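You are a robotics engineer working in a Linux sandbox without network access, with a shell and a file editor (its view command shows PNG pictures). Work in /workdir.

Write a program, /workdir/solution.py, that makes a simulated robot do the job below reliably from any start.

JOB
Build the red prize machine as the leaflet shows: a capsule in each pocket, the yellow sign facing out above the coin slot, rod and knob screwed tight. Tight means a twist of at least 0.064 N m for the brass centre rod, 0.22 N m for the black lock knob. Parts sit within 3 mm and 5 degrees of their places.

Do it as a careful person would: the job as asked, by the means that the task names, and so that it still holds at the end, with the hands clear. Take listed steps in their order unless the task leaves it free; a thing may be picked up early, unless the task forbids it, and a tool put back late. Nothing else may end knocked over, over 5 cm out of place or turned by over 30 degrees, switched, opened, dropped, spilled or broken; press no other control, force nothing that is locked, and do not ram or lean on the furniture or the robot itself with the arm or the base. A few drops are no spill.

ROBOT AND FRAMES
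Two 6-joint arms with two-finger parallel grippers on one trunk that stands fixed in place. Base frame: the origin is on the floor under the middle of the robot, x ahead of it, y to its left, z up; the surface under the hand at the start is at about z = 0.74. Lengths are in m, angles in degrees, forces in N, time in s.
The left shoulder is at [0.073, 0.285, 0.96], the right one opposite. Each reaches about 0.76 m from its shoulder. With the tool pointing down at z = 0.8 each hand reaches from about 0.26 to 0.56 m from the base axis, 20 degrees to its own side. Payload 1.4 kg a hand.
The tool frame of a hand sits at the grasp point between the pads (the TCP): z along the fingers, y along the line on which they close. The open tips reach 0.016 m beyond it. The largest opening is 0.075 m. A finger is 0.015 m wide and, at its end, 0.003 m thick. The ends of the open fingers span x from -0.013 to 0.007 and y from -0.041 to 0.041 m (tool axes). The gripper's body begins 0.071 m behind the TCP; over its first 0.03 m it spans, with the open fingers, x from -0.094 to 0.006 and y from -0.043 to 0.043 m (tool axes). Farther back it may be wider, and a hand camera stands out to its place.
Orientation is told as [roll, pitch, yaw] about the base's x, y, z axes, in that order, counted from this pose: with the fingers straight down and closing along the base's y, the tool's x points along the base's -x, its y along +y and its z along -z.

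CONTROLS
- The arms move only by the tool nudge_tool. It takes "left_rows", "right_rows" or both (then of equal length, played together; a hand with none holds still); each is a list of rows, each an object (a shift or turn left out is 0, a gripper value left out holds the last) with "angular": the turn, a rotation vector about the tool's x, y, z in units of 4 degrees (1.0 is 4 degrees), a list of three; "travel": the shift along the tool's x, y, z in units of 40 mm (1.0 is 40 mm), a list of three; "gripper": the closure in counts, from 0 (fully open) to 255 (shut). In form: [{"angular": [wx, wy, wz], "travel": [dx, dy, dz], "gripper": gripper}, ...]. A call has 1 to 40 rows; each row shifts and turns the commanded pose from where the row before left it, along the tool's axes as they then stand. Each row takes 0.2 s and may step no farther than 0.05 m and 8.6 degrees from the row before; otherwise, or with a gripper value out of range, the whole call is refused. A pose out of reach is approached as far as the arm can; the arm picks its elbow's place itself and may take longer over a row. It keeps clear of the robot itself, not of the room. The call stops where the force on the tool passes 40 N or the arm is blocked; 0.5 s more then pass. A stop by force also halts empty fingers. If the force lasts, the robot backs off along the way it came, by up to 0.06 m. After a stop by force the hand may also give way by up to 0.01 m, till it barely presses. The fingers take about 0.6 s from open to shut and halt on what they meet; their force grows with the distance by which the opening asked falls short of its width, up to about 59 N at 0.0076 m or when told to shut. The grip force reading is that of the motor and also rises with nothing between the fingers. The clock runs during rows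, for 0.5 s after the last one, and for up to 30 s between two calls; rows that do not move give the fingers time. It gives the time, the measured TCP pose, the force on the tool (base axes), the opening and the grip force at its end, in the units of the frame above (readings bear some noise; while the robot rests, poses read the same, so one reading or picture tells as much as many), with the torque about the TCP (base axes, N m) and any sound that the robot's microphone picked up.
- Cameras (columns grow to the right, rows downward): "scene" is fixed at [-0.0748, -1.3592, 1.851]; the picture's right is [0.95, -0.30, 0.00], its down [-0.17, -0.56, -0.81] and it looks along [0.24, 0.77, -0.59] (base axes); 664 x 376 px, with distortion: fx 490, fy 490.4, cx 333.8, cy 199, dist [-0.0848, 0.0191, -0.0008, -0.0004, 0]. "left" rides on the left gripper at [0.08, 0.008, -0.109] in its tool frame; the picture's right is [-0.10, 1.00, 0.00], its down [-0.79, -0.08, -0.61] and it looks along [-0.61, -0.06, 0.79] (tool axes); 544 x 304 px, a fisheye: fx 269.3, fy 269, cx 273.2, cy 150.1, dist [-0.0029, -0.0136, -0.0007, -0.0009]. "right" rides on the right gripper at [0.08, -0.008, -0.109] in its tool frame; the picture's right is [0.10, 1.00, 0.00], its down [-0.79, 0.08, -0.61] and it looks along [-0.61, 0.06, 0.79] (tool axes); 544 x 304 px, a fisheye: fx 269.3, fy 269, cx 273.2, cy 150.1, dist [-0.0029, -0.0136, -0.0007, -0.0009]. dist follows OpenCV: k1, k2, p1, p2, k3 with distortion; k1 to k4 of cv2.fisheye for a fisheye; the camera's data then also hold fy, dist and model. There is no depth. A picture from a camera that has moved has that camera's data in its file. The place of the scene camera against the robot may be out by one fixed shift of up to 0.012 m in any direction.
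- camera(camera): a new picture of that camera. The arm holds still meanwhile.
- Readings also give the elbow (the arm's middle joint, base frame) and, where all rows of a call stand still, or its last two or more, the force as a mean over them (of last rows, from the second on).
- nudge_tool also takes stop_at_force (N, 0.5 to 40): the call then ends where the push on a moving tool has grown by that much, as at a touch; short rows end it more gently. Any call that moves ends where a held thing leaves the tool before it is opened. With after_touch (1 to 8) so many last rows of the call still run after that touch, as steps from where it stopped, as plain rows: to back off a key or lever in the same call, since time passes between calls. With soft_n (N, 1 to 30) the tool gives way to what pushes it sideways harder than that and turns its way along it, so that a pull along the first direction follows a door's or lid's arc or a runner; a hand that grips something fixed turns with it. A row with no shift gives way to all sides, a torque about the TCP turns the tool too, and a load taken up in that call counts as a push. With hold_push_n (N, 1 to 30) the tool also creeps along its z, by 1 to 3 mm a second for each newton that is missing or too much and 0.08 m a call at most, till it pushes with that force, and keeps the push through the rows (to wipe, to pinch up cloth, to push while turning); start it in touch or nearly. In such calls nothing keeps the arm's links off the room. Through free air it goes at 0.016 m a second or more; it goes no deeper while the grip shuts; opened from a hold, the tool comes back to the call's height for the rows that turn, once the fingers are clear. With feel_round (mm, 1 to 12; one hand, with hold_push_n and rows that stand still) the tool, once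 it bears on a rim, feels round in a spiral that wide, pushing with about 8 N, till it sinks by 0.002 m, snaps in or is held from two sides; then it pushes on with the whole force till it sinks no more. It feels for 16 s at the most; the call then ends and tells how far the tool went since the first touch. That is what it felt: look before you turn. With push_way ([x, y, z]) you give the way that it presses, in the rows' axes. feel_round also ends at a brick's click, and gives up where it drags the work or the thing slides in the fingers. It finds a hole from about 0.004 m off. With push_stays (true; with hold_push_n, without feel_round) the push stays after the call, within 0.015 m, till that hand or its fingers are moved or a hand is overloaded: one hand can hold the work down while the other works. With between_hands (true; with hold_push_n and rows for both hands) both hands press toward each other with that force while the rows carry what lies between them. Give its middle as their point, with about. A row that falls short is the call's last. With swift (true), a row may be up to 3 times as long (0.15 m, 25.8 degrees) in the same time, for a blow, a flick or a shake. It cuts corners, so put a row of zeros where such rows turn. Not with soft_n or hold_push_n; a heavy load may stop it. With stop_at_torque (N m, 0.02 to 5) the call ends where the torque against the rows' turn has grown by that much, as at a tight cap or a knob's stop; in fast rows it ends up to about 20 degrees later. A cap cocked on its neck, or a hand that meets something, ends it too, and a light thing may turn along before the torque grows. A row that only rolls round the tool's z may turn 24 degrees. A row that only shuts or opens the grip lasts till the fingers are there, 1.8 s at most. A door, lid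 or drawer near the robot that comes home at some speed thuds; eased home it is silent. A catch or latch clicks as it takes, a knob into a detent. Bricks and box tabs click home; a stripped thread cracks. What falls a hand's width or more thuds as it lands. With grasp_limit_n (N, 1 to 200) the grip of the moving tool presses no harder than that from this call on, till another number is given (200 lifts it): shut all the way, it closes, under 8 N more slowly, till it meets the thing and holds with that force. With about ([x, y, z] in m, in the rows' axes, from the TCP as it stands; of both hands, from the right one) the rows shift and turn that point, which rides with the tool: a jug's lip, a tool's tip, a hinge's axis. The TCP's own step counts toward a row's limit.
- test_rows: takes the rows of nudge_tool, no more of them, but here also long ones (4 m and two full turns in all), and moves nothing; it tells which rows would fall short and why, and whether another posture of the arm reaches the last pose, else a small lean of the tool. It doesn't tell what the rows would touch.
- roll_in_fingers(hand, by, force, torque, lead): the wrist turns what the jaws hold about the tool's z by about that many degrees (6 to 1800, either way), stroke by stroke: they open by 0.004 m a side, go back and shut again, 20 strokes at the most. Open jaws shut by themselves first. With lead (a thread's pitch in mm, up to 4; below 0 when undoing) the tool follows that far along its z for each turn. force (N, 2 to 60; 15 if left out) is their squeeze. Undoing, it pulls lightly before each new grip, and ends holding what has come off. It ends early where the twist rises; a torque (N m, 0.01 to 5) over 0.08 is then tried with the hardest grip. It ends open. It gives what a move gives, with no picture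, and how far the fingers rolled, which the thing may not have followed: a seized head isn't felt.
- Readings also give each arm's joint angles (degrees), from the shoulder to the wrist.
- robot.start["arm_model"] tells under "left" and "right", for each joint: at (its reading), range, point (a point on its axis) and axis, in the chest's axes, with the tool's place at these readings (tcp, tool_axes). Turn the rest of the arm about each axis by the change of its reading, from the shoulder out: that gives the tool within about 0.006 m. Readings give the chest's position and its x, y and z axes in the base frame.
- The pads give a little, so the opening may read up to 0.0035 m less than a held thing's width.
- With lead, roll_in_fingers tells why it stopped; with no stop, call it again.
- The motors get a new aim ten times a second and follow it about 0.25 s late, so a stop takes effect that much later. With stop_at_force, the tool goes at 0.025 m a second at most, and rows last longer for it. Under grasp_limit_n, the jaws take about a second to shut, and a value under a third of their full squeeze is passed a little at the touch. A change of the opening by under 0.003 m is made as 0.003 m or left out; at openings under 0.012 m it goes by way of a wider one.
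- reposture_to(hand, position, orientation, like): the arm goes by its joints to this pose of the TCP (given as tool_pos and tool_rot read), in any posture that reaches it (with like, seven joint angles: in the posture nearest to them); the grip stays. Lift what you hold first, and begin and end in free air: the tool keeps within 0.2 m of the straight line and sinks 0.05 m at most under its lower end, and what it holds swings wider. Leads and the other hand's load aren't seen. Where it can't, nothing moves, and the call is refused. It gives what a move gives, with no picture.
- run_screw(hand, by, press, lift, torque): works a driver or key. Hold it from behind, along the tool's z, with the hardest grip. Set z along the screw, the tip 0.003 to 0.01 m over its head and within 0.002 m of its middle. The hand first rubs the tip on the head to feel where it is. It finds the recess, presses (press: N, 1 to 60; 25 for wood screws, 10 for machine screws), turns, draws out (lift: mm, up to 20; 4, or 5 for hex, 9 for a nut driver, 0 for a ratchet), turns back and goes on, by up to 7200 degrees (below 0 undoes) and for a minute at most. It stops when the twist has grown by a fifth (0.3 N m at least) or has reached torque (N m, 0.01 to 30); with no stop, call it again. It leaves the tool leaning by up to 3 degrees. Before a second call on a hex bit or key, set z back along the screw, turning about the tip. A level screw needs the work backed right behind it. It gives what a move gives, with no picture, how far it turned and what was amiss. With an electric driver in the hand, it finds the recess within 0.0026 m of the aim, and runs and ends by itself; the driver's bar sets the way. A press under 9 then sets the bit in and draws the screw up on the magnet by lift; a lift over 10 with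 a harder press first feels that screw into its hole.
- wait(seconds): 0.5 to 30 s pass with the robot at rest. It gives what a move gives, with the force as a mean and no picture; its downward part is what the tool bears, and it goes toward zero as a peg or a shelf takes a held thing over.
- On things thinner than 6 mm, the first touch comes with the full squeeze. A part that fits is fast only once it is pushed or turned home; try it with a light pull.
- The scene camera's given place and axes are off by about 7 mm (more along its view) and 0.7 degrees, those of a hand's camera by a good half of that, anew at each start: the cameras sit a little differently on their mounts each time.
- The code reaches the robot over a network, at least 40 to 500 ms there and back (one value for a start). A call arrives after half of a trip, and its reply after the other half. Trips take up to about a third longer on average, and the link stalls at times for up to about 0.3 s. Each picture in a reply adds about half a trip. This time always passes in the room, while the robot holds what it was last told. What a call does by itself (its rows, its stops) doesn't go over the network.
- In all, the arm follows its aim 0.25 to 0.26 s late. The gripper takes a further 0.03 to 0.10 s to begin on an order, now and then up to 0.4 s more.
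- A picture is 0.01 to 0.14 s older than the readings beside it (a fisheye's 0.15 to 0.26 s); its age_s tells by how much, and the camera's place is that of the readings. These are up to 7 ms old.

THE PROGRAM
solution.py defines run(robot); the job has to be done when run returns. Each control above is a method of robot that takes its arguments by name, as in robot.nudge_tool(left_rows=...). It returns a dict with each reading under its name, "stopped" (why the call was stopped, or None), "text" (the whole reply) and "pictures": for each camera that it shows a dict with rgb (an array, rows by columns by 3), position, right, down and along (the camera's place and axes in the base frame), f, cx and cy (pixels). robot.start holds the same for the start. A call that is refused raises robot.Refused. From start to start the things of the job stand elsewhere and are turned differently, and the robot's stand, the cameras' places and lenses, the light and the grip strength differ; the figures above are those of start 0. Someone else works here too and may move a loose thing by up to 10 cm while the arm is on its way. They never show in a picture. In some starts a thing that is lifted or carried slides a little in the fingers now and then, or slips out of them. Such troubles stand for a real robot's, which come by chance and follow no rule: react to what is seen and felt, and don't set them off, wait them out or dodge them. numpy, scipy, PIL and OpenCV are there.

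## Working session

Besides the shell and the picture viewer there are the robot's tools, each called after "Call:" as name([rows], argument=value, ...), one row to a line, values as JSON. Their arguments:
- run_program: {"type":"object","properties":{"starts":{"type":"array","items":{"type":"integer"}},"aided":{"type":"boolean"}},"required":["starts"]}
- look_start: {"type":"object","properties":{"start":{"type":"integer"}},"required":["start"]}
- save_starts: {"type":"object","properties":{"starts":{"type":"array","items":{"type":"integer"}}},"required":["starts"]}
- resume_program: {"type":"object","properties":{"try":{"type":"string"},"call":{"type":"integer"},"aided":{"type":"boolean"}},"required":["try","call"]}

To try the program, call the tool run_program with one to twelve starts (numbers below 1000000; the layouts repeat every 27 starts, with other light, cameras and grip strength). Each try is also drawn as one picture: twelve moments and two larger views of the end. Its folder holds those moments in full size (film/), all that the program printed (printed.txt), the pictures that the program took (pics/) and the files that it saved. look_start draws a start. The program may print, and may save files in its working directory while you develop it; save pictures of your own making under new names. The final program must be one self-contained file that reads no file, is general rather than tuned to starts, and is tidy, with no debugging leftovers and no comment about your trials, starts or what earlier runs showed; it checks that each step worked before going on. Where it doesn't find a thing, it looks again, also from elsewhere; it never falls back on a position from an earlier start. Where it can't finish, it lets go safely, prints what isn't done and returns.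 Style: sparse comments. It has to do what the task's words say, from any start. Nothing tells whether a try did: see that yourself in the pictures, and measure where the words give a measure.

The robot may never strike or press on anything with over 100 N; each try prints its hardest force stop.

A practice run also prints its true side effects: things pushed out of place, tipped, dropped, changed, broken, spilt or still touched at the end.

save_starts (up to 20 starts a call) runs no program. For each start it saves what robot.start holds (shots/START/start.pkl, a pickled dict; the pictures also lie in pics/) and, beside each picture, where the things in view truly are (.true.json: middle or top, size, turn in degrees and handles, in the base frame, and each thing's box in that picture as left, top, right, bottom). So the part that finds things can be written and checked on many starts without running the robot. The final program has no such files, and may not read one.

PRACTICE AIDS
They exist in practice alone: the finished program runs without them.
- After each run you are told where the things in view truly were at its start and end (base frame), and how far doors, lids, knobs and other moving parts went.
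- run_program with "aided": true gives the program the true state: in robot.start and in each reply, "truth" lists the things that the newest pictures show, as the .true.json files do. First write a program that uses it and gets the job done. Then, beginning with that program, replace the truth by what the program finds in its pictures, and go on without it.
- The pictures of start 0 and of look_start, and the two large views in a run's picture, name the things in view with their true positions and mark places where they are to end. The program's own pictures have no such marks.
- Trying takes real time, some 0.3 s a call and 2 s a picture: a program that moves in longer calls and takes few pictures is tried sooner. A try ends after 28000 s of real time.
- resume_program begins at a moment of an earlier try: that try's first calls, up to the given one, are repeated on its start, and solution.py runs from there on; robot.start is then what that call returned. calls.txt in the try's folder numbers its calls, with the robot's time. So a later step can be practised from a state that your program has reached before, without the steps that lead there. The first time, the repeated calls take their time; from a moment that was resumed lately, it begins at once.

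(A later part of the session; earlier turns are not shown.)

```bash
cd /workdir && cat src/h_work.py
```

```text
# ---------------------------------------------------------------- handling

def grips(heights, tilts, turns, sideways=(0,), by_tips=False):
    """Tool poses in a part's frame, with their costs; heights maps the fingertips' heights to costs."""
    poses, costs = [], []
    for (z, z_cost), tilt, turn, x in itertools.product(heights.items(), tilts, turns, sideways):
        tool = pitched(-tilt * DEG) @ DOWN
        tip = apply(tool, (0.007 * np.sign(tilt), 0, 0.016))
        poses.append(yawed(turn * DEG) @ shift(x - by_tips * max(tip[0], 0), 0, z - tip[2]) @ tool)
        costs.append(z_cost + (abs(tilt - 8) / 30) ** 2 + abs(x) * 30)
    return np.array(poses), np.array(costs)


class Kind:
    """How one kind of part is taken, carried and put in.

    width and gape are the fingers' openings on it and round it; draw lifts it out of its rack;
    entry is its height over its seat at the first touch, short the height at which it is let go,
    caught the height under which it finds the rest of its way by itself; span is the half length
    that has to line up; loose and seated tell how it may lie off."""

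    def __init__(self, holds, width, gape, force, draw, entry, loose, seated=None, short=0.0, caught=0.003, span=0.0):
        self.holds, self.costs = holds
        self.width, self.gape, self.force = width, gape, force
        self.draw, self.entry, self.short, self.caught, self.span = draw, entry, short, caught, span
        self.loose, self.seated = spread(*loose), spread(*seated or (1, 1, 0, 0, 0, 0))

    def held_at(self, opening):
        return -min(0.004, 0.6 * self.width) < opening - self.width < 0.0016


Source = namedtuple("Source", "holder seat grasp hold draw")
PITCH, THREAD = 0.00125, {ROD: 0.0075, KNOB: 0.008}
FLAT = (POST, PANE, SIGN)
PECKS = 0.001 * np.array([(0, 0), (0, 0), (0, 0), (0, 1), (0, -1), (1, 0), (-1, 0), (1, 1), (-1, -1), (1, -1), (-1, 1), (0, 0)])
ROUND, SQUARE, TILTS = range(0, 360, 15), range(0, 360, 90), range(-10, 71, 10)
KINDS = {
    WHEEL: Kind(grips({0.017: 0}, TILTS, ROUND), 0.0228, 0.045, 40, 0.03, 0.01, (4, 4, 0, 0, 0, 4), (0.5, 0.5, 0, 0, 0, 2),
                span=0.015),
    CAPSULE: Kind(grips({0.013: 0, 0.017: 4}, TILTS, ROUND), 0.026, 0.04, 14, 0.03, 0.014, (3, 3, 0, 0, 0, 0), short=0.005, caught=0.007),
    ROD: Kind(grips({0.065: 0, 0.085: 0.4}, TILTS, ROUND), 0.011, 0.028, 60, 0.045, 0.027, (3, 3, 0, 1, 1, 0), (0.4, 0.4, 0, 0.1, 0.1, 0),
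              caught=0.008),
    POST: Kind(grips({0.062: 0, 0.085: 0.4}, TILTS, SQUARE), 0.0132, 0.028, 50, 0.045, 0.024, (3, 3, 0, 1, 1, 2),
               (0.6, 0.6, 0, 0.2, 0.2, 1.5), caught=0.013, span=0.01),
    PANE: Kind(grips({0.07: 0, 0.08: 0.3}, range(-40, 71, 10), (0, 180), (0, -0.015)), 0.002, 0.018, 60, 0.035, 0.1,
               (3, 3, 0, 2, 0.3, 1.5), caught=0.009, span=0.053),
    LID: Kind(grips({0.0125: 0}, TILTS, ROUND), 0.0347, 0.055, 60, 0.03, 0.041, (4, 4, 0, 0, 0, 3), span=0.05),
    KNOB: Kind(grips({0.003: 0}, TILTS, ROUND), 0.029, 0.05, 35, 0.03, 0.005, (4, 4, 0, 0, 0, 0)),
}
KINDS[SIGN] = KINDS[PANE]
KINDS[BASE] = Kind(grips({DECK + 0.0015: 0}, TILTS, SQUARE, by_tips=True), 0.022, 0.042, 60, 0, 0, (4, 4, 0, 0, 0, 3))
KINDS[PANE_RACK] = Kind(grips({0.075: 0, 0.085: 1.5}, range(-40, 71, 10), (0, 180), (0.02, 0, -0.02, -0.04)), 0.002, 0.028, 60,
                        0, 0, (4, 4, 0, 0, 0, 3))
WALLS = [yawed(angle) @ shift(0, -CORNER, DECK) for angle in QUARTERS]


class Worker(Finder):
    """Takes parts and puts them in their seats."""

    def __init__(self, robot):
        super().__init__(robot)
        self.tried = []

    def play(self, arm, path, opening=None, **options):
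        through = super().play(arm, path, opening, **options)
        if arm.held and not KINDS[arm.held.shape].held_at(arm.opening):
            part, arm.held = arm.held, None
            part.seat = yawed(heading(part.pose), (*part.pos[:2], TABLE))
            self.fingers(arm, KINDS[part.shape].gape)
            raise Trouble(f"the {part.name} slipped out of the fingers")
        return through

    def confirm(self, view, part, doubt=1.0):
        """Fits a part that is not in the fingers. False if the picture does not show it there."""
        before = {body: body.seat for body in self.room.bodies}
        seen = True
        if part.holder not in (None, self.base):
            fit = self.place([view], part.holder, 0.7 * doubt)
            self.note('holder', fit, part.holder)
            seen, doubt = fit.shows(part.holder, 0.4), 0.5
        fit = self.refine([view], {part: own_axes(part, doubt * KINDS[part.shape].loose)})
        self.note('confirm', fit, part)
        if seen and fit.shows(part, 0.42 if part.shape is CAPSULE else 0.5):
            return True
        for body, seat in before.items():
            body.seat = seat
        return False

    def locate(self, arm, part):
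        """Takes a close look at a part, and searches for it if it is not where it was."""
        for attempt in range(4):
            thing = part.holder or part
            top = part.skin[part.shape.skin[:, 2] > part.shape.height - 0.01]
            self.park(self.room.other(arm))
            view = self.look(arm, top, (0.16, 0.34 + 0.04 * attempt), (45, 80),
                             lambda q, cameras: -6 * np.linalg.norm(cameras[:, :3, 3] - part.middle, axis=1),
                             [part], 0.9 - 0.1 * attempt, [thing.skin] * (thing.shape is PANE_RACK), 5000)
            if view and self.confirm(view, part):
                return
            if thing is self.base:
                self.follow_base()
            elif thing.shape in PATTERNS:
                self.search([thing], [], [thing.pos[:2]] * 2)
        raise Trouble(f"the {part.name} is not to be seen")

    def tipped(self, part):
        """The pose in which a part is gripped: a pane is tipped in its slot toward the robot."""
        if part.holder is None or part.holder.shape is not PANE_RACK:
            return part.pose
        upright = yawed(heading(part.pose), part.pos)
        return upright @ frame(about(0, 4 * DEG * upright[:2, 1] @ unit((part.pos - self.right.foot)[:2])))

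    def astride(self, part, holds):
        """The tool's poses with the open fingers round the part."""
        tools = self.tipped(part) @ holds
        tools[..., 3] = (part.pose @ holds)[..., 3]
        return tools

    def handroom(self, arm, q, part):
        """The room round the hand at the part, with nothing else between the fingers."""
        kind = KINDS[part.shape]
        return np.min([self.room.clearance(arm, q, opening, [part], loaded=False, alone=True)
                       for opening in (kind.gape, kind.width / 2)], axis=0)

    def choose(self, part, seats):
        """The arm, hold and seat that suit best, or None. Holds already tried count as worse."""
        kind, turn = KINDS[part.shape], 1.8 * (part.shape in THREAD)
        stages = ((-turn, kind.short), (-turn / 2, kind.entry / 2), (0, kind.entry + 0.012), (0, 0.7 * self.rise(part)))
        options = []
        for arm in self.arms:
            tools = self.astride(part, kind.holds)
            taking = np.array([arm.solve(shift(z=z) @ tools) for z in (0, self.draw(part), self.rise(part))])
            usable = arm.margin(taking).min(0)
            for i in np.flatnonzero(usable > 3):
                usable[i] *= self.handroom(arm, taking[0, i], part)[0] > 0.0015
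            stale = sum(2 * np.exp(-(self.room.effort(taking[0], q) / 0.08) ** 2) for *key, q in self.tried if key == [part, arm])
            for seat in seats:
                putting = np.array([arm.solve(self.base.pose @ seat @ yawed(a, UP * z) @ kind.holds) for a, z in stages])
                margin = np.minimum(usable, arm.margin(putting).min(0))
                cost = kind.costs + stale + 8 / np.maximum(margin, 1) + 0.3 * self.room.effort(taking[0], putting[0])
                options += [(cost[i], arm, i, seat, np.vstack([taking[:, i], putting[:, i]])) for i in np.flatnonzero(margin > 3)]
        best = None
        for cost, arm, i, seat, q in sorted(options, key=lambda option: option[0])[:1000]:
            if best and cost > best[0]:
                break
            room = self.handroom(arm, q, part)
            cost += 0.004 / max(np.delete(room, [0, 3]).min(), 1e-4)
            if room.min() > 0.0015 and (best is None or cost < best[0]):
                best = cost, arm, kind.holds[i], seat
        return best and best[1:]

    @staticmethod
    def rise(part):
        """How far above its hold the hand comes in."""
        return part.shape.height - KINDS[part.shape].holds[:, 2, 3].min() + 0.025

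    def draw(self, part):
        """How far the part is lifted to come free."""
        kind = KINDS[part.shape]
        return kind.entry + 0.01 if part.holder is self.base else kind.draw

    def go(self, arm, pose, opening=None):
        goal = arm.solve(pose)
        if arm.margin(goal) < 0:
            raise Trouble(f"the {arm.name} arm does not reach")
        if self.room.clearance(arm, goal)[0] < min(0.02, self.room.clearance(arm, goal, alone=True)[0]):
            self.park(self.room.other(arm))
        for room in (0.02, 0.02, 0.012, 0.008):
            if self.travel(arm, goal, opening, room):
                return
            self.park(self.room.other(arm))
        raise Trouble(f"no way for the {arm.name} arm")

    def headroom(self, arm, pose, most):
        """How far, up to most, the arm's reach lets the tool rise from pose."""
        heights = np.linspace(0, most, 16)
        within = arm.margin(arm.solve(np.array([shift(z=z) @ pose for z in heights[1:]]))) > 0.5
        return heights[np.cumprod(within).sum()]

    def grip(self, arm, part, hold, gape):
        """Comes down on a part and shuts the fingers on it."""
        kind = KINDS[part.shape]
        above = shift(z=self.rise(part)) @ self.astride(part, hold)
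        self.go(arm, above, gape)
        self.settle(arm, above, within=0.0015)
        if not self.confirm(self.view(arm), part, 0.4):
            raise Trouble(f"the {part.name} is not under the hand")
        low = shift(z=0.002) @ self.astride(part, hold)
        self.slide(arm, shift(z=self.headroom(arm, low, self.rise(part))) @ low, low, 0.008)
        if not np.allclose(part.pose, self.tipped(part)):
            part.pose = self.tipped(part)
            self.slide(arm, low, part.pose @ hold, 0.003)
        self.settle(arm, part.pose @ hold, within=0.0012)
        if np.linalg.norm((arm.tool() - part.pose @ hold)[:3, 3]) < 0.005:
            self.fingers(arm, 0, kind.force)
        if not kind.held_at(arm.opening):
            self.withdraw(arm, part, gape)
            raise Trouble(f"the fingers missed the {part.name}")

    def unclasp(self, arm, gape):
        self.play(arm, [arm.joints + arm.lag] * 2)
        self.fingers(arm, gape)
        if arm.adrift and arm.margin(arm.joints) > 1:
            self.settle(arm, arm.tool(), within=0.002)

    def withdraw(self, arm, part, gape):
        self.unclasp(arm, gape)
        rise = self.headroom(arm, arm.tool(), self.rise(part))
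        if rise:
            self.slide(arm, arm.tool(), shift(z=rise) @ arm.tool(), 0.008)

    def take(self, part, seats):
        """Grips the part with a hold that suits one of the seats. Returns the arm and that seat."""
        choice = self.choose(part, seats)
        self.locate(choice[0] if choice else min(self.arms, key=lambda arm: -part.pos[1] * arm.side), part)
        choice = self.choose(part, seats)
        if not choice:
            raise Trouble(f"no hold on the {part.name} brings it to its place")
        arm, hold, seat = choice
        self.note('fetch %s %s tilt %.0f' % (part.name, arm.name, lean(hold @ DOWN) / DEG))
        self.tried.append((part, arm, arm.solve(self.astride(part, hold))))
        self.grip(arm, part, hold, KINDS[part.shape].gape)
        arm.grasp = inverse(arm.tool()) @ part.pose
        arm.grasp[1, 3] -= (arm.grasp @ np.r_[hold[:3, 3], 1])[1]
        arm.held, arm.source = part, Source(part.holder, part.seat, arm.grasp.copy(), hold, self.draw(part))
        part.holder, part.seat = None, part.pose
        return arm, seat

    def lift(self, arm):
        """Draws the gripped part out of its place."""
        part, source = arm.held, arm.source
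        start = (source.holder.pose @ source.seat if source.holder else source.seat) @ source.hold
        self.slide(arm, start, shift(z=max(source.draw, self.headroom(arm, start, source.draw + 0.02))) @ start, 0.006)
        if arm.tool()[2, 3] - start[2, 3] < 0.5 * source.draw:
            self.slide(arm, arm.tool(), start, 0.004)
            self.release(arm, source.holder, source.seat)
            raise Trouble(f"the {part.name} does not come free")

    def watch(self, arm, seat, used):
        """The other hand looks at the held part over its seat, along the line on which the fingers close,
        from a place not yet used."""
        watcher, across, skin = self.room.other(arm), arm.tool()[:3, 1], arm.held.shape.skin
        foot = apply(self.base.pose @ seat, skin[skin[:, 2] < 0.001] + UP * (KINDS[arm.held.shape].entry + 0.007))

        def crosswise(q, cameras):
            eyes = cameras[:, :3, 3]
            rays = eyes - foot.mean(0)
            stale = sum(np.exp(-((eyes - view.eye) ** 2).sum(1) / 0.07 ** 2) for view in used)
            return 3 * np.minimum(np.abs(unit(rays) @ across), 0.75) - 6 * np.linalg.norm(rays, axis=1) - stale

        if watcher.opening < 0.07:
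            self.fingers(watcher, 0.075)
        for share in (0.7, 0.4):
            view = self.look(watcher, foot, (0.16, 0.36), (18, 60), crosswise, share=share, also=[arm.held.skin, self.deck()], count=8000)
            if view:
                return used.append(view)

    @staticmethod
    def square_up(arm):
        """The pads centre the held part, and lay a flat one along themselves."""
        across = unit(arm.grasp[1, :3] * [1, 1, 0])
        across = across.round() if arm.held.shape in FLAT else across
        arm.grasp = frame(rotation(np.cross(arm.grasp[:3, :3] @ across, [0, 1, 0]))) @ arm.grasp
        arm.grasp[1, 3] = 0
        arm.held.pose = arm.tool() @ arm.grasp

    @staticmethod
    def leeway(arm, doubt):
        """One-sigma twists by which the held part may lie off: in the fingers, and with the hand."""
        part, tool = arm.held, arm.tool()
        axes = np.array([np.cross(tool[:3, 1], part.pose[:3, 2]), tool[:3, 1], part.pose[:3, 2]]).T
        sigmas = spread(1.5 * doubt, 0.5, 1.5 * doubt, 0.35, 2 * doubt, 0.35 if part.shape in FLAT else 1.2 * doubt)
        shifts, turns = (axes @ half for half in np.split(sigmas, 2))
        return np.vstack([shifts - skew(part.middle - tool[:3, 3]) @ turns, turns])

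    def find_slip(self, arm, views, most):
        """Finds how far, up to most, the held part has slid down in the fingers."""
        part, scored = arm.held, []
        self.note('SNAP', (arm, views))
        self.square_up(arm)
        overlap = part.shape.height + 0.016 - inverse(arm.grasp)[2, 3]
        for slip in np.arange(0, max(0.001, min(most, 0.45 * overlap)), 0.005):
            part.pose = shift(z=-slip) @ arm.tool() @ arm.grasp
            fit = self.refine(views, {part: self.leeway(arm, 1.3)}, [self.base])
            scored.append((fit.score(part) - 4 * (slip > 0), inverse(arm.tool()) @ part.pose))
            fit.undo()
        self.note('slip ' + ' '.join('%.0f(%.0f)' % (s, 1e3 * (arm.tool() @ (arm.grasp - g))[2, 3]) for s, g in scored))
        arm.grasp = max(scored, key=lambda entry: entry[0])[1]

    def measure(self, arm, views, doubt, anchors):
        """Finds how the held part, and the seated parts that are to take it, lie against the machine."""
        part = arm.held
        self.square_up(arm)
        free = {body: own_axes(body, doubt * KINDS[body.shape].seated) for body in anchors}
        fit = self.refine(views, {**free, part: self.leeway(arm, doubt)}, [self.base])
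        arm.grasp = inverse(arm.tool()) @ part.pose
        return fit

    def aimed(self, arm, seat, height):
        """The tool's pose with the held part that high over its seat."""
        return self.base.pose @ shift(z=height) @ seat @ inverse(arm.grasp)

    def offset(self, part, seat):
        """The twist from the seat to the part, in the seat's axes."""
        return twist_between(np.eye(4), inverse(self.base.pose @ seat) @ part.pose)

    def trued(self, seat, anchors):
        """The seat, moved to where the parts that form it stand."""
        if not anchors:
            return seat
        if anchors[0].shape is WHEEL:
            wheel = anchors[0].seat
            return yawed(wrap(heading(wheel), math.pi / 2), (*wheel[:2, 3], 0)) @ seat
        tops = np.array([apply(body.seat, (0, 0, body.shape.height))[:2] for body in anchors])
        turn = 0.0
        if len(anchors) > 1:
            found, meant = (p - p.mean(0) for p in (tops @ [1, 1j], np.sign(tops) @ [1, 1j]))
            turn = np.angle(found @ meant.conj())
        return yawed(heading(seat) + turn, (*tops.mean(0), seat[2, 3]))

    def hover(self, arm, seat, anchors, aside):
        """Brings the held part just over its seat, watched by both cameras.

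        Returns the true seat, or None if the base is no longer there."""
        part = arm.held
        kind = KINDS[part.shape]
        for turn in range(4):
            views = [self.view(arm), self.view(self.room.other(arm))]
            if not self.track(views):
                self.note('lost base')
                return None
            over = self.offset(part, seat)[2] - kind.entry
            if not turn:
                self.find_slip(arm, views, over + 0.004)
            fit = self.measure(arm, views, 0.4 if turn else 1.0, anchors)
            if max(fit.support(part, view)[0] for view in views) < (0.45 if part.shape is CAPSULE else 0.6):
                fit.undo()
                arm.grasp = inverse(arm.tool()) @ part.pose
                fit = self.measure(arm, views, 2.5, anchors)
            true = self.trued(seat, anchors) @ aside
            off = self.offset(part, true)
            self.note("hover", fit, part, off)
            if turn and (turn == 3 or np.linalg.norm(off * [1, 1, 0, 0.02, 0.02, kind.span]) < 0.0007):
                return true
            if off[2] > kind.entry + 0.012:
                self.slide(arm, arm.tool(), self.aimed(arm, true, kind.entry + 0.007), 0.006)
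            self.settle(arm, self.aimed(arm, true, kind.entry + 0.004), part.pos)

    def lower(self, arm, seat, end):
        """Lets the held part down till it is that high over its seat or comes to bear. Returns its height."""
        kind = KINDS[arm.held.shape]
        aim = height = self.offset(arm.held, seat)[2]
        while height > end + 0.001 and height - aim < 0.009:
            step = 0.009 if height > kind.entry - 0.008 else 0.016
            start, aim = aim, max(min(aim, height) - step, min(end - 0.003, aim - 0.004))
            self.slide(arm, self.aimed(arm, seat, start), self.aimed(arm, seat, aim), step / 6, shake=0.8)
            height = self.offset(arm.held, seat)[2]
            self.note("low %.1f" % (aim * 1e3), None, None, self.offset(arm.held, seat))
        return height

    def back_off(self, arm, seat, height):
        self.play(arm, [arm.joints + arm.lag] * 2)
        self.slide(arm, arm.tool(), self.aimed(arm, seat, height), 0.005)

    def insert(self, arm, seat, anchors=()):
        """Puts the held part in. Where it lands on a rim, lifts it, looks again and tries next to it."""
        part, used, true = arm.held, [], None
        kind = KINDS[part.shape]
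        for attempt, (x, y) in enumerate(PECKS):
            height = kind.entry + 0.008 + 0.8 * self.headroom(arm, self.aimed(arm, seat, kind.entry + 0.008), 0.025)
            if true is None:
                self.go(arm, self.aimed(arm, seat, height))
            if true is None or attempt % 2 == 0:
                self.watch(arm, seat, used)
            true = self.hover(arm, seat, anchors, shift(x, y))
            if true is None:
                self.follow_base()
                continue
            down = self.lower(arm, true, kind.short) < kind.caught
            off = twist_between(self.base.pose @ true, part.pose, part.middle)
            if down and np.linalg.norm(off * [1, 1, 0, 0, 0, kind.span]) < 0.004:
                return true @ shift(-x, -y)
            self.back_off(arm, true, height)
        raise Trouble(f"the {part.name} does not go in")

    def release(self, arm, holder=None, seat=None):
        part, arm.held = arm.held, None
        part.holder, part.seat = holder, part.pose if seat is None else seat
        self.withdraw(arm, part, KINDS[part.shape].gape)

    def sweep(self, arm, grip, start, end, rise=(0, 0), **options):
        """Swings the tool round the machine's axis. Returns the angle reached, and whether that is the end."""
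        count = 2 + int(abs(end - start) / (8 * DEG))
        poses = [self.base.pose @ yawed(a, UP * z) @ grip for a, z in np.linspace((start, rise[0]), (end, rise[1]), count)]
        through = self.play(arm, arm.solve(np.array(poses)) + arm.lag, **options)
        return end + wrap(heading(arm.tool() @ inverse(poses[-1]))), through

    def stroke(self, arm, part, grip):
        """The widest free span of angles round the machine's axis."""
        angles = np.arange(-36, 37) * 5 * DEG
        q = arm.solve(np.array([self.base.pose @ yawed(a) @ grip for a in angles]))
        free = arm.margin(q) > 5
        free[free] = self.handroom(arm, q[free], part) > 0.002
        low = high = 36
        while low > 0 and free[low - 1] and low > 4:
            low -= 1
        while high < 72 and free[high + 1] and high - low < 34:
            high += 1
        return angles[high], angles[low]

    def screw(self, arm, seat, torque):
        """Turns the held part clockwise, stroke by stroke, till it is down and resists with that torque."""
        part = arm.held
        kind, turns = KINDS[part.shape], THREAD[part.shape] / PITCH
        slip = max(0.0, (inverse(arm.grasp) - inverse(arm.source.grasp))[2, 3])
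        grip = inverse(self.base.pose) @ shift(z=-self.offset(part, seat)[2] - slip) @ arm.tool()
        high, low = self.stroke(arm, part, grip)
        angle = self.sweep(arm, grip, 0, low, (-0.005, -0.005), stop_at_torque=torque)[0] if slip < 0.003 else 0.0
        turned, stops, sunk = -angle / (2 * math.pi), 0, 0.0
        arm.held, part.holder, part.seat = None, self.base, shift(z=-THREAD[part.shape]) @ seat
        while stops < (2 if turned > turns - 1 else 5) and turned < 2 * turns + 1 and high - low > 0.5:
            sunk = -PITCH * min(turned, turns)
            self.unclasp(arm, kind.gape)
            self.sweep(arm, grip, angle, high, (sunk, sunk))
            self.settle(arm, self.base.pose @ yawed(high, UP * sunk) @ grip, within=0.0015)
            self.fingers(arm, 0, kind.force)
            angle = high
            if not kind.held_at(arm.opening):
                break
            angle, through = self.sweep(arm, grip, high, low, (sunk, sunk - 0.001), stop_at_torque=torque)
            turned += (high - angle) / (2 * math.pi)
            stops = 0 if through else stops + 1
            self.note("stroke", None, None, np.array([turned * .36, arm.opening, 0, angle, 0, 0]))
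        self.unclasp(arm, kind.gape)
        self.sweep(arm, grip, angle, 0.0, (sunk, sunk))
        self.withdraw(arm, part, kind.gape)
        if stops < 2:
            raise Trouble(f"the {part.name} does not come tight")
```

```bash
cd /workdir && cat src/i_move.py src/j_job.py
```

```text
# ---------------------------------------------------------------- bringing things into reach

FRICTION, RELIEF, FRICTION_ARM = {BASE: 8.0, PANE_RACK: 2.5}, {BASE: 12.0, PANE_RACK: 0.0}, 0.075
LOW_BALLS = np.array([(84, 0, -118, 24), (-8, -28, -86, 19), (-8, 28, -86, 19), (-44, 0, -166, 48)]) / 1000


class Mover(Worker):
    """Slides the base, and if need be the pane rack, to where the arms can work on them."""

    def slideways(self, thing, step, steps, turn, turns):
        """Poses to which the thing can be slid, the cost of getting there, and a function that gives the way."""
        size = (2 * steps + 1, 2 * steps + 1, 2 * turns + 1)
        cells = np.indices(size).reshape(3, -1).T - [steps, steps, turns]
        poses = np.tile(np.eye(4), (len(cells), 1, 1))
        poses[:, :3, :3] = about(2, heading(thing.pose) + cells[:, 2] * turn)
        poses[:, :3, 3] = thing.pos + cells * [step, step, 0]
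        feet = thing.shape.foot @ np.swapaxes(poses[:, :3, :3], 1, 2) + poses[:, None, :3, 3]
        others = [body for body in self.room.standing() if body is not thing and body.holder is None]
        fixed, loose = (self.room.elbowroom([body.skin for body in others if (body.shape in PORTABLE) == portable], feet).min(1)
                        for portable in (False, True))
        start = len(cells) // 2
        toll = 1 + 4 * np.exp(-fixed / 0.01) + 2 * np.exp(-loose / 0.01) + 4 * (loose < 0.008)
        toll[fixed < min(0.008, fixed[start] - 0.001)] = np.inf
        index, links = np.arange(len(cells)).reshape(size), []
        for move in list(itertools.product((-1, 0, 1), repeat=3))[14:]:
            a, b = (index[tuple(slice(max(0, sign * d), n + min(0, sign * d)) for d, n in zip(move, size))].ravel() for sign in (-1, 1))
            cost = np.linalg.norm(np.array(move) * [step, step, 0.1 * turn]) * (toll[a] + toll[b]) / 2
            links.append(np.c_[cost, a, b][np.isfinite(cost)])
        cost, a, b = np.vstack(links).T
        graph = coo_matrix((cost, (a.astype(int), b.astype(int))), (len(cells),) * 2)
        effort, before = dijkstra(graph, directed=False, indices=start, return_predecessors=True)
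        reached = np.flatnonzero(np.isfinite(effort))

        def way(i):
            chain = [reached[i]]
            while chain[-1] != start:
                chain.append(before[chain[-1]])
            return poses[chain[::-1]]

        return poses[reached], 2 * effort[reached] + 2 * np.exp(-fixed[reached] / 0.02), way

    def strains(self, poses, heights, avoid=False):
        """For each pose of a pane and each hold, a cost that grows as the right arm nears its limits or the machine."""
        tools = poses[:, None] @ KINDS[PANE].holds
        margin = np.min([self.right.margin(self.right.solve(shift(z=z) @ tools)) for z in heights], axis=0)
        cost = 8 / np.maximum(margin, 3) + 2 * np.maximum(6 - margin, 0)
        if avoid:
            balls = carried(tools, LOW_BALLS) - np.r_[self.base.pos, 0]
            gap = np.maximum(np.hypot(balls[..., 0], balls[..., 1]) - 0.09, balls[..., 2] - 0.195) - balls[..., 3]
            cost += 250 * np.maximum(0.015 - gap.min(-1), 0)
        return cost

    def rack_way(self, pane, front=None, stay=True):
        """A way for the pane rack that brings this pane into reach. The sign pane, its handle, goes last
        and is taken with the rack near home. Unless it may stay, the rack is moved some way."""
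        rack, kind, sign = pane.holder, KINDS[PANE], self.every(SIGN)[0]
        poses, cost, way = self.slideways(rack, 0.01, 17 if pane is sign else 12, 5 * DEG, 15 if pane is sign else 10)
        moved = np.linalg.norm((poses - rack.pose)[:, :3] * [0.07, 0.07, 0, 1], axis=(1, 2))
        astray = self.astray(poses) > np.where(moved < 1e-6, 0.9, 0.8)
        if pane is sign and not astray.all():
            cost[astray] = np.inf
        cost += 2.5 * (moved > 1e-6) if stay else 100 * (moved < 0.012)
        some = np.flatnonzero(np.isfinite(cost))
        if pane is not sign:
            cost[some] += 2 * (kind.costs + self.strains(poses[some] @ pane.slot, (0, 0.055), True)).min(1) + 6 * astray[some]
        some = np.flatnonzero(~astray)
        holding = kind.costs + (0 if front is None else self.strains(front[None], (0, kind.entry + 0.012))[0])
        cost[some] += (holding + self.strains(poses[some] @ sign.slot, (0, 0.055), True)).min(1)
        return way(np.argmin(cost))

    def astray(self, poses):
        """How far the pane rack at these poses is from home, as a share of what is allowed."""
        turned = wrap(np.arctan2(poses[..., 1, 0], poses[..., 0, 0]) - heading(self.home))
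        return np.maximum(np.linalg.norm(poses[..., :3, 3] - self.home[:3, 3], axis=-1) / 0.05, np.abs(turned) / (31.5 * DEG))

    def base_way(self, tries):
        """A way for the base to a place where both arms work well and all four panes can go in.
        With every try, more has to be gained by it."""
        kind, start, sign = KINDS[PANE], self.base.pose, self.every(SIGN)[0]
        poses, cost, way = self.slideways(self.base, 0.015, 18, 10 * DEG, 18)
        left, right = (np.linalg.norm((poses[:, :3, 3] - arm.foot)[:, :2], axis=1) for arm in self.arms)
        cost += ((right - 0.4) / 0.07) ** 2 + (np.maximum(left - 0.5, 0) / 0.08) ** 2
        cost += (0.8 + 0.6 * tries) * (np.abs(poses - start).max((1, 2)) > 1e-6)
        best = np.argsort(cost)[:2500]
        putting = [kind.costs + self.strains(poses[best] @ wall, (0, kind.entry + 0.012)) for wall in WALLS]
        cost = cost[best] + sum(costs.min(1) for costs in putting[1:])
        self.base.pose = place = poses[best[np.argmin(cost + putting[0].min(1))]]
        stand = self.rack_way(self.every(PANE)[-1])[-1]
        if self.astray(stand) > 0.8:
            stand = self.rack_way(sign)[-1]
        taking = self.strains(stand[None] @ sign.slot, (0, 0.055), True)
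        self.base.pose = start
        cost += (putting[0] + taking).min(1) + 15 * np.linalg.norm(poses[best, :3, 3] - place[:3, 3], axis=1)
        return way(best[np.argmin(cost)])

    def handhold(self, thing, handle, way, twist=0.0):
        """The arm and the hold on the handle that go farthest along the way, and how many of its poses they reach."""
        kind = KINDS[thing.shape]
        pads = carried(kind.holds, finger_points(0))[..., :3]
        holds = np.array([nudged(hold, np.r_[0, 0, 0, 0, 0, twist], pad[pad[:, 2] < handle.shape.height].mean(0))
                          for hold, pad in zip(kind.holds, pads)])
        tools = (way @ inverse(thing.pose) @ self.tipped(handle))[:, None] @ holds
        tools[0] = self.astride(handle, holds)
        options = []
        for arm in self.arms:
            q, above = arm.solve(tools), arm.solve(shift(z=self.rise(handle)) @ tools)
            margin = np.minimum.accumulate(np.minimum(arm.margin(q), arm.margin(above)))
            for i in np.flatnonzero(margin[0] > 4):
                if self.room.clearance(arm, [q[0, i], above[0, i]], kind.gape, alone=True).min() > 0.001:
                    free = margin[:, i] > 4
                    free[free] = self.room.clearance(arm, q[free, i], kind.gape, [thing] + self.riders(thing), alone=True) > 0.004
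                    count = int(np.cumprod(free).sum())
                    if count >= min(2, len(way)):
                        options.append((kind.costs[i] + 8 / margin[count - 1, i] - 6 * count / len(way), arm, holds[i], count))
        return min(options, key=lambda option: option[0])[1:] if options else None

    def tow(self, arm, thing, grasp, way):
        """Pulls the gripped thing along the way, as hard as it takes to keep it sliding.
        The hand bears some of the base's weight, or it would tip."""
        metric, pull, stalls = np.array([1, 1, 0, 0, 0, FRICTION_ARM]), 0.5, 0
        for _ in range(20 + 6 * len(way)):
            before = thing.pose
            gaps = [np.linalg.norm(twist_between(before, pose) * metric) for pose in way]
            ahead = next((i for i in range(np.argmin(gaps) + 1, len(way)) if gaps[i] > 0.012), -1)
            if gaps[ahead] < 0.004 or stalls > 3 or not KINDS[thing.shape].held_at(arm.opening):
                return
            course = twist_between(before, way[ahead]) / gaps[ahead]
            goal = nudged(before, course * min(gaps[ahead], 0.006)) @ grasp
            q, load = arm.solve(goal), pull * FRICTION[thing.shape] * course * metric ** 2
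            if arm.margin(q) < 0:
                return
            strain = arm.strain(q, np.r_[before[:2, 3], goal[2, 3]], load[:3] + UP * RELIEF[thing.shape], load[3:])
            if not self.follow(arm, [arm.aim, q + arm.lag + strain], 0.012, 0):
                return
            tool = arm.tool()
            turn = yawed(np.angle(complex(*tool[:2, 1]) / complex(*grasp[:2, 1])))
            thing.pose = shift(*(tool - turn @ grasp)[:2, 3], TABLE) @ turn
            gained = twist_between(before, thing.pose) * metric ** 2 @ course
            pull = float(np.clip(pull + np.clip(25 * (0.006 - gained), -0.15, 0.12), 0, 1.7))
            stalls = stalls + 1 if gained < 0.001 and pull > 1.69 else 0
            self.note('tug %.2f %.1f %d' % (pull, gained * 1e3, ahead), None, None, twist_between(tool, thing.pose @ grasp))

    def drag(self, thing, handle, way):
        """Grips the handle and slides the thing along the way, as far as one grip goes."""
        gape = KINDS[thing.shape].gape
        turning = math.copysign(DEG, wrap(heading(way[-1]) - heading(way[0])))
        found = self.handhold(thing, handle, way)
        for twist in (10, 20, 30, -10, -20, -30, 40, -40) if thing is not handle else ():
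            found = found or self.handhold(thing, handle, way[:1], twist * turning)
        if not found:
            raise Trouble(f"no hold by which to slide the {thing.name}")
        arm, hold, count = found
        self.note('drag %s %s tilt %.0f: %d of %d' % (thing.name, arm.name, lean(hold @ DOWN) / DEG, count, len(way)))
        self.grip(arm, handle, hold, gape)
        if count > 1:
            self.tow(arm, thing, inverse(thing.pose) @ handle.pose @ hold, way[:count])
        elif thing is not handle:
            twist = wrap(np.angle(complex(*arm.tool()[:2, 1]) / complex(*thing.pose[:2, 1])), math.pi)
            thing.pose = nudged(thing.pose, np.r_[0, 0, 0, 0, 0, twist], arm.tool()[:3, 3])
        self.withdraw(arm, handle, gape)

    def set_aside(self, part, outlines):
        """Puts a part down on a free spot, clear of these outlines."""
        spots = table_grid(0.02).reshape(-1, 3)
        outlines = outlines + [body.skin for body in self.room.standing() if body is not part]
        room = self.room.elbowroom(outlines, spots) - np.linalg.norm(part.shape.foot, axis=1).max()
        cost = np.linalg.norm(spots - part.pos, axis=1) + 2 * np.maximum(spots[:, 0] - 0.5, 0) - 4 * np.minimum(room, 0.05)
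        spots = spots[room > 0.012][np.argsort(cost[room > 0.012])]
        for some in np.array_split(spots, 1 + len(spots) // 6)[:8]:
            seats = [inverse(self.base.pose) @ yawed(heading(part.pose) + a, spot) for spot in some for a in (-0.7, 0, 0.7)]
            if self.choose(part, seats):
                arm, seat = self.take(part, seats)
                self.lift(arm)
                self.go(arm, self.aimed(arm, seat, 0.025))
                self.lower(arm, seat, 0.0)
                return self.release(arm, None, self.base.pose @ seat)
        raise Trouble(f"no room to put the {part.name} aside")

    def haul(self, thing, handle, plan):
        """Slides a thing till plan finds nothing more to gain. True if it was moved."""
        moved = False
        self.locate(self.right, handle)
        for tries in range(12):
            way = plan(tries)
            if len(way) == 1:
                break
            swept = [apply(pose, thing.shape.skin) for pose in way]
            blocking = [body for body in self.every(*PORTABLE) if body.holder is None and self.room.elbowroom(
                swept, apply(body.pose, body.shape.foot), False).min() < 0.008]
            try:
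                if blocking:
                    self.set_aside(blocking[0], swept)
                else:
                    moved = True
                    self.drag(thing, handle, way)
            except Trouble as trouble:
                self.note('trouble %s' % trouble)
                self.let_go()
            self.follow_base() if thing is self.base else self.locate(self.right, handle)
        return moved

    def let_go(self):
        """Puts what the hands hold back where it came from."""
        for arm in self.arms:
            if arm.held:
                holder, seat, grasp, _, draw = arm.source
                place = inverse(self.base.pose) @ (holder.pose @ seat if holder else seat)
                for (x, y), arm.grasp in itertools.product(1.5 * PECKS[2:-1], (grasp, arm.grasp)):
                    self.go(arm, self.aimed(arm, place @ shift(x, y), draw))
                    self.settle(arm, self.aimed(arm, place @ shift(x, y), draw), arm.held.pos)
                    if self.lower(arm, place @ shift(x, y), 0.0) < 0.006:
                        break
                    self.back_off(arm, place, draw)
                else:
                    self.lower(arm, place, 0.0)
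                self.release(arm, holder, seat)


# ---------------------------------------------------------------- the job

ANY_WAY = np.arange(12) * math.pi / 6


class Builder(Mover):
    """Follows the leaflet."""

    def mounted(self, *shapes):
        return [body for body in self.every(*shapes) if body.holder is self.base]

    def waiting(self, *shapes):
        return [body for body in self.every(*shapes) if body.holder is not self.base]

    def anchors(self, part, seat):
        """The mounted parts that form this seat."""
        if part.shape in (PANE, SIGN):
            return [post for post in self.mounted(POST) if np.linalg.norm((post.seat - seat)[:2, 3]) < 0.07]
        return self.mounted({CAPSULE: WHEEL, LID: ROD, KNOB: ROD}.get(part.shape))

    def mount(self, part, seats, torque=None):
        """Puts the part in one of the seats, screws it tight if a torque is given, and checks it."""
        for attempt in itertools.count():
            try:
                self.let_go()
                threaded = torque and part.holder is self.base
                if part.holder and part.holder.shape is PANE_RACK:
                    self.bring(part, seats)
                arm, seat = self.take(part, [shift(z=THREAD[part.shape]) @ part.seat] if threaded else seats)
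                if not threaded:
                    self.lift(arm)
                    seat = self.insert(arm, seat, self.anchors(part, seat))
                if torque:
                    self.park(self.room.other(arm))
                    self.screw(arm, seat, torque)
                else:
                    self.release(arm, self.base, seat)
                return self.inspect(arm, part)
            except Trouble as trouble:
                self.note('trouble %s' % trouble)
                if attempt == 4:
                    raise

    def bring(self, pane, seats):
        """Slides the rack, where that is needed, till a hold on the pane suits one of the seats."""
        sign = self.every(SIGN)[0]
        if pane is sign or len(self.riders(pane.holder)) == 4 or not self.choose(pane, seats):
            self.haul(pane.holder, sign, lambda _: self.rack_way(pane, self.base.pose @ WALLS[0], self.choose(pane, seats)))

    def inspect(self, arm, part):
        """Checks in pictures that the part sits in its seat, and not next to it."""
        seat, views = part.seat, [self.view(arm), self.view(self.room.other(arm))]
        for _ in range(4):
            if not self.track(views):
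                self.follow_base()
            fits, misses = [], []
            for doubt in (1, 4):
                fits.append(self.refine(views, {part: own_axes(part, spread(doubt, doubt, 1.5 * doubt, 0.5, 0.5, 1))}, [self.base]))
                self.note('inspect' if doubt == 1 else 'wide', fits[-1], part, self.offset(part, seat))
                misses.append(np.linalg.norm(self.offset(part, seat)[:3]))
                fits[-1].undo()
            astray = misses[0] > 0.0033 or misses[1] > 0.0055 and fits[1].score(part) > fits[0].score(part) + 20
            if fits[0].shows(part) and not astray:
                return
            top = part.skin[part.shape.skin[:, 2] > part.shape.height - 0.01]
            views = [self.look(hand, top, (0.16, 0.3), (25, 60), lambda q, cameras: self.room.rng.uniform(0, 0.6, len(q)),
                               [part], 0.6, [self.deck()]) or self.view(hand) for hand in self.arms]
        raise Trouble(f"the {part.name} is not in its place")

    def vacant(self, seats, *shapes):
        taken = [body.seat[:2, 3] for body in self.mounted(*shapes)]
        return [seat for seat in seats if all(np.linalg.norm(seat[:2, 3] - place) > 0.015 for place in taken)]

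    def farthest(self, seats):
        """Those of the seats that lie farthest from the robot."""
        away = [np.linalg.norm((self.base.pose @ seat)[:2, 3] - self.right.foot[:2]) for seat in seats]
        return [seat for seat, distance in zip(seats, away) if distance > max(away) - 0.001]

    def prepare(self):
        self.survey()
        self.home = self.every(PANE_RACK)[0].pose
        start = self.base.pos
        if self.haul(self.base, self.base, self.base_way):
            self.calibrate(5 if np.linalg.norm(self.base.pos - start) > 0.06 else 3)

    def wheel(self):
        self.mount(self.every(WHEEL)[0], [yawed(a, UP * DECK) for a in QUARTERS])

    def capsules(self):
        seats = [yawed(a) @ yawed(b, (POCKET, 0, DECK)) for a in QUARTERS for b in ANY_WAY]
        for capsule in self.waiting(CAPSULE):
            self.mount(capsule, self.vacant(seats, CAPSULE))

    def rod(self):
        self.mount(self.every(ROD)[0], [yawed(a, UP * (DECK + 0.0095)) for a in ANY_WAY], 0.1)

    def posts(self):
        seats = [yawed(a, (x, y, DECK - 0.024)) for x, y in CORNERS for a in QUARTERS]
        for post in self.waiting(POST)[::-1]:
            self.mount(post, self.farthest(self.vacant(seats, POST)))

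    def panes(self):
        seats = [wall @ yawed(a) for wall in WALLS[1:] for a in (0, math.pi)]
        for pane in self.waiting(PANE)[::-1]:
            self.mount(pane, self.vacant(seats, PANE))
        self.mount(self.every(SIGN)[0], WALLS[:1])

    def lid(self):
        self.mount(self.every(LID)[0], [yawed(a, UP * (DECK + 0.094)) for a in QUARTERS])

    def knob(self):
        self.mount(self.every(KNOB)[0], [yawed(a, UP * (DECK + 0.13)) for a in ANY_WAY], 0.3)

    def clear_away(self):
        """Empties both hands and takes them clear of the work."""
        for _ in range(3):
            with suppress(Trouble):
                self.let_go()
        for arm in self.arms:
            if not arm.held:
                self.unclasp(arm, min(arm.opening + 0.012, 0.075))
            self.park(arm)


def run(robot):
    builder = Builder(robot)
    steps = [builder.wheel, builder.capsules, builder.rod, builder.posts, builder.panes, builder.lid, builder.knob]
    try:
        builder.prepare()
        while steps:
            steps[0]()
            del steps[0]
        print("The prize machine is built.")
    except (Trouble, robot.Refused) as trouble:
        print(f"Stopped: {trouble}. Not done: {', '.join(step.__name__ for step in steps)}.")
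    builder.clear_away()
```

```bash
cd /workdir && cat src/g_find.py src/d_parts.py
```

```text
# ---------------------------------------------------------------- finding things

LOOKOUTS = [(0.4, 0.05), (0.4, 0.33), (0.62, 0.3), (0.62, -0.05), (0.62, -0.3), (0.4, -0.33)]


def own_axes(body, twists):
    """Twists given in a body's axes about its origin, as twists in base axes about its middle."""
    shifts, turns = body.pose[:3, :3] @ twists[:3], body.pose[:3, :3] @ twists[3:]
    return np.vstack([shifts - skew(body.middle - body.pos) @ turns, turns])


class Finder(Rig):
    """Finds the kit on the table, and finds a thing again when it has been moved."""

    def refine(self, views, free, fixed=()):
        """Fits the free bodies, and the cameras within their play."""
        cameras = {view: view.arm.play(view.joints, view.eye) for view in views}
        return Fit(views, list(free) + list(fixed), {**cameras, **free}, self.room.bodies)

    def riders(self, holder):
        return [body for body in self.room.bodies if body.holder is holder]

    def clearest(self, views, body, count=4):
        """The views that show the body best."""
        top = apply(body.pose, body.shape.skin[body.shape.skin[:, 2] > 0.3 * body.shape.height])
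        others = [other for other in self.room.bodies if other is not body and other.holder is not body]
        merit = np.array([view.sees(top, others).mean() ** 2 * (view.eye - body.middle)[2]
                          / np.linalg.norm(view.eye - body.middle) ** 3 for view in views])
        return [views[i] for i in np.argsort(-merit)[:count] if merit[i] > 0.15 * merit.max()]

    def place(self, views, thing, doubt):
        """Fits a thing that stands on the table. Panes lean in their slots, so they are fitted one by one."""
        panes = self.riders(thing) if thing.shape is PANE_RACK else []
        fit = self.refine(views, {thing: doubt * spread(6, 6, 0, 0, 0, 5)}, [] if panes else self.riders(thing))
        for pane in panes if fit.shows(thing) else ():
            before, pane.seat = pane.seat, pane.slot
            if not self.refine(views, {pane: own_axes(pane, spread(0.7, 0.7, 0, 4, 0, 0.3))}).shows(pane):
                pane.seat = before
        return fit

    def spot(self, thing, views):
        """Searches the views for a thing that stands on the table. False if it is not seen."""
        before, others = thing.pose, [b for b in self.room.standing() if b is not thing and b.holder is None]
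        for score, pose in PATTERNS[thing.shape].search(views):
            thing.pose = pose
            if score > 0.25 and all(other.distance(thing.middle) > 0.012 for other in others):
                if thing.shape in SLOTS and self.room.bounds and abs(wrap(heading(pose) - heading(before))) > math.pi / 2:
                    thing.pose = pose @ yawed(math.pi)
                some = self.clearest(views, thing)
                self.place(some, thing, 1.0)
                fit = self.place(some, thing, 0.4)
                self.note('spot %.2f' % score, fit, thing)
                if fit.shows(thing, 0.55, 30):
                    return True
        thing.pose = before
        return False

    def search(self, things, views, places):
        """Finds the things in these views, and in more of them taken round the given places."""
        floor, self.room.floor = self.room.floor, TABLE + 0.145
        try:
            for scatter in (0.0, 0.05, 0.1):
                for place in places:
                    views = views + self.glance(*self.room.rng.normal(place, scatter))
                things = [thing for thing in things if not (views and self.spot(thing, views))]
                if not things:
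                    return views
                places = LOOKOUTS if scatter else places
        finally:
            self.room.floor = floor
        raise Trouble(f"the {things[0].name} is not to be seen")

    def survey(self):
        """Finds the base, calibrates both arms on it, and finds all else."""
        self.find_base()
        views = self.calibrate(8)
        things = [Body(shape, shift(z=-9)) for shape in PATTERNS]
        self.room.bodies += things + [Body(shape, seat, thing) for thing in things for shape, seat in SLOTS.get(thing.shape, ())]
        views = self.search(things, views, LOOKOUTS)
        self.room.stake_out()
        self.find_front(views)

    def every(self, *shapes):
        return [body for body in self.room.bodies if body.shape in shapes]

    def find_front(self, views):
        """Turns the model of the base so that its coin plate is on the one side that is not red."""
        plate = np.array(list(itertools.product(np.linspace(-0.027, 0.027, 7), [-0.0745], np.linspace(0.01, 0.08, 9))))
        others = [body for body in self.room.bodies if body is not self.base]
        for attempt in range(7):
            evidence = np.zeros(4)
            for (i, angle), view in itertools.product(enumerate(QUARTERS), views):
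                pose = self.base.pose @ yawed(angle)
                points = apply(pose, plate)
                seen = view.sees(points, others) & (unit(points - view.eye) @ pose[:3, 1] > 0.2)
                evidence[i] += ((1 - 2 * redness(view.colours(view.project(points)[None])[0])) * seen).mean()
            order = np.argsort(-evidence)
            self.note('front %s' % evidence)
            if evidence[order[0]] - evidence[order[1]] > 0.5 and evidence[order[0]] > -0.2:
                self.base.pose = self.base.pose @ yawed(QUARTERS[order[0]])
                return
            side = self.base.pose @ yawed(QUARTERS[order[attempt % 2]])
            for arm in sorted(self.arms, key=lambda arm: arm.side * side[1, 1]):
                self.park(self.room.other(arm))
                view = self.look(arm, apply(side, plate[::8]), (0.18, 0.4), (20, 70), share=0.6)
                if view:
                    views = views + [view]
                    break
        raise Trouble("the base's coin slot is not to be seen")

    def follow_base(self):
        """Finds the base again after it has been moved."""
        before = self.base.pose
        spots = table_grid(0.008).reshape(-1, 3)
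        spots = spots[np.linalg.norm(spots - self.base.pos, axis=1) < 0.14]
        for _ in range(4):
            views = self.glance(*before[:2, 3])
            found = [yawed(heading(before) + wrap(heading(pose) - heading(before), math.pi / 2), pose[:3, 3])
                     for view in views for pose in red_boxes(view, 0.07, DECK, spots)]
            for self.base.pose in [before] + found if views else ():
                for doubt in (1.0, 0.3):
                    fit = self.refine(views, {self.base: doubt * spread(7, 7, 0, 0, 0, 5)})
                self.note('base', fit, self.base)
                if fit.support(self.base)[0] > 0.7 and fit.support(self.base)[1] > 80:
                    return self.loosen_base(0.006)
            self.base.pose = before
        raise Trouble("the base is not to be seen")

    def note(self, *what):
        pass


# ---------------------------------------------------------------- the kit (origins at the foot, z up)

DECK, DRIVE_TOP, CORNER, POCKET = 0.092, 0.102, 0.057, 0.03
QUARTERS = np.arange(4) * math.pi / 2
CORNERS = [(x, y) for x in (-CORNER, CORNER) for y in (-CORNER, CORNER)]


def grooved(z):
    side = [(-7, -7), (-2.2, -7), (-2.2, -3.7), (2.2, -3.7), (2.2, -7)]
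    return outline([tuple(apply(yawed(a), (x / 1000, y / 1000, z))) for a in QUARTERS for x, y in side], 0.002)


def block(name, hx, hy, height):
    return Shape(name, [rectangle(hx, hy, height), rectangle(hx, hy, 0, 0.008)], [Box(hx, hy, 0, height)])


BASE = Shape("base", [rectangle(0.07, 0.07, DECK), rectangle(0.07, 0.07, 0.002, 0.006), uprights(0.07, 0.07, 0, DECK, 0.006),
              rectangle(0.0112, 0.0112, DRIVE_TOP, 0.003), circle(0.004, DRIVE_TOP)]
             + [rectangle(0.0077, 0.0077, DECK, 0.003, x, y) for x, y in CORNERS],
             [Box(0.07, 0.07, 0, DECK), Box(0.011, 0.011, DECK, DRIVE_TOP),
              Box(0.034, 0.002, 0.002, 0.087, y=-0.072), Box(0.025, 0.011, 0.04, 0.07, y=-0.081)])
WHEEL = Shape("wheel", [circle(0.0491, 0.014), circle(0.0491, 0, 0.006), circle(0.012, 0.0359), circle(0.0065, 0.0359, 0.002)]
              + [circle(0.0148, 0.014, 0.003, POCKET * math.cos(a), POCKET * math.sin(a)) for a in QUARTERS],
              [Cylinder(0.049, 0, 0.014, sides=False), Cylinder(0.012, 0.014, 0.036)], 0.9)
CAPSULE = Shape("capsule", [circle(0.0139, 0.001, 0.002), circle(0.0139, 0.01, 0.002)],
                [Cylinder(0.0139, 0, 0.01), Ball(0.0093, 0.016), Cylinder(0.0137, 0.01, 0.0195, clear=True),
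                 Ball(0.0137, 0.0195, clear=True)], 0.1, yellowness)
ROD = Shape("rod", [circle(0.0037, 0, 0.002), circle(0.0057, 0.0077, 0.002), circle(0.0057, 0.12, 0.002), circle(0.0037, 0.133, 0.002)],
            [Cylinder(0.0037, 0, 0.0077), Cylinder(0.00575, 0.0077, 0.12), Cylinder(0.0038, 0.12, 0.133)], 1.1, yellowness)
POST = Shape("post", [grooved(0.124), grooved(0), uprights(0.0068, 0.0068, 0, 0.124), uprights(0.0021, 0.0068, 0, 0.124, 0.008),
                      uprights(0.0068, 0.0021, 0, 0.124, 0.008)], [Box(0.0069, 0.0069, 0, 0.1234)], 0.55)
PANE_EDGES = [rectangle(0.053, 0.0014, z) for z in (0, 0.0063, 0.0939, 0.1)] + [uprights(0.053, 0.0015, 0.006, 0.094, 0.006)]
PANE_SOLIDS = [Box(0.053, 0.0015, 0, 0.0063), Box(0.053, 0.0015, 0.0939, 0.1), Box(0.052, 0.0015, 0, 0.093, clear=True)]
PANE = Shape("pane", PANE_EDGES, PANE_SOLIDS, 0.45, blueness)
SIGN = Shape("sign pane", PANE_EDGES + [outline([(x, -0.0017, z) for x, z in
                                    ((-0.0425, 0.046), (0.0425, 0.046), (0.0425, 0.087), (-0.0425, 0.087))])],
             PANE_SOLIDS + [Box(0.042, 0.0002, 0.0465, 0.0865, y=-0.0015)], 0.45,
             lambda rgb: np.maximum(blueness(rgb), yellowness(rgb)))
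LID = Shape("lid", [rectangle(0.0698, 0.0698, 0.0098), rectangle(0.0698, 0.0698, 0), circle(0.0166, 0.0278), circle(0.0064, 0.028, 0.002)],
            [Box(0.07, 0.07, 0, 0.0098), Cylinder(0.0168, 0.0098, 0.0275)], 3.0)
KNOB = Shape("knob", [circle(0.015, 0, 0.002), circle(0.015, 0.016), circle(0.0132, 0.0185, 0.002)],
             [Cylinder(0.015, 0, 0.016), Cylinder(0.0132, 0.016, 0.0185, sides=False)], 0.3)
POST_RACK = block("post rack", 0.096, 0.03, 0.035)
PANE_RACK = block("pane rack", 0.0663, 0.071, 0.022)
TRAY = block("capsule tray", 0.099, 0.0285, 0.011)

WARM = (WOOD, YELLOW)
SLOTS = {POST_RACK: [(POST, shift(x, 0, 0.005)) for x in (-0.072, -0.036, 0, 0.036)] + [(ROD, shift(0.072, 0, 0.005))],
         PANE_RACK: [(SIGN, shift(0, -0.054, 0.005))] + [(PANE, shift(0, y, 0.005)) for y in (-0.018, 0.018, 0.054)],
         TRAY: [(CAPSULE, shift(x, 0, 0.004)) for x in (-0.0705, -0.0235, 0.0235, 0.0705)]}


def spots(radius, z, places):
    return np.vstack([circle(radius, z, 0.008, x, y) for x, y in places])


def bars(z, ys):
    return np.vstack([line((-0.055, y, z), (0.055, y, z), 0.018) for y in ys])


CAPSULE_ROW = [(x, 0) for x in (-0.0705, -0.0235, 0.0235, 0.0705)]
PATTERNS = {
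    LID: Pattern(90, ((RED,), 1, rectangle(0.064, 0.064, 0.01, 0.016)), ((RED,), -1, rectangle(0.08, 0.08, 0.01, 0.02))),
    WHEEL: Pattern(90, ((WHITE,), 0.6, circle(0.046, 0.014, 0.014)), ((WHITE,), -0.6, circle(0.057, 0.014, 0.018)),
                   ((DARK, BLACK), 0.5, spots(0.009, 0.014, [(POCKET, 0), (0, POCKET), (-POCKET, 0), (0, -POCKET)])),
                   ((DARK, BLACK), -0.5, circle(0.046, 0.014, 0.014))),
    KNOB: Pattern(1, ((BLACK,), 0.5, circle(0.01, 0.014, 0.005)), ((BLACK, DARK), 0.5, circle(0.01, 0.014, 0.005)),
                  ((BLACK, DARK), -1, circle(0.026, 0.014, 0.012))),
    TRAY: Pattern(180, (WARM, 1, spots(0.006, 0.018, CAPSULE_ROW)), (WARM, -0.6, rectangle(0.1, 0.025, 0.018, 0.02)),
                  (WARM, -0.4, spots(0.002, 0.018, [(-0.047, 0), (0, 0), (0.047, 0)]))),
    POST_RACK: Pattern(360, (WARM, 0.8, rectangle(0.09, 0.024, 0.035, 0.014)), (WARM, -0.8, rectangle(0.107, 0.041, 0.035, 0.018)),
                       ((GOLD,), 0.2, [(0.072, 0, 0.115)]), ((GOLD,), 0.2, [(0.072, 0, 0.07)])),
    PANE_RACK: Pattern(360, ((BLUE,), 0.7, bars(0.102, (-0.054, -0.018, 0.018, 0.054))), ((BLUE,), -0.4, bars(0.102, (-0.036, 0, 0.036))),
                       (WARM, 0.5, rectangle(0.06, 0.065, 0.022, 0.02)), (WARM, -0.5, rectangle(0.077, 0.082, 0.022, 0.022)),
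                       ((GOLD,), 0.3, line((-0.045, -0.055, 0.072), (0.045, -0.055, 0.072), 0.018))),
}
PORTABLE = (WHEEL, KNOB, LID)
```

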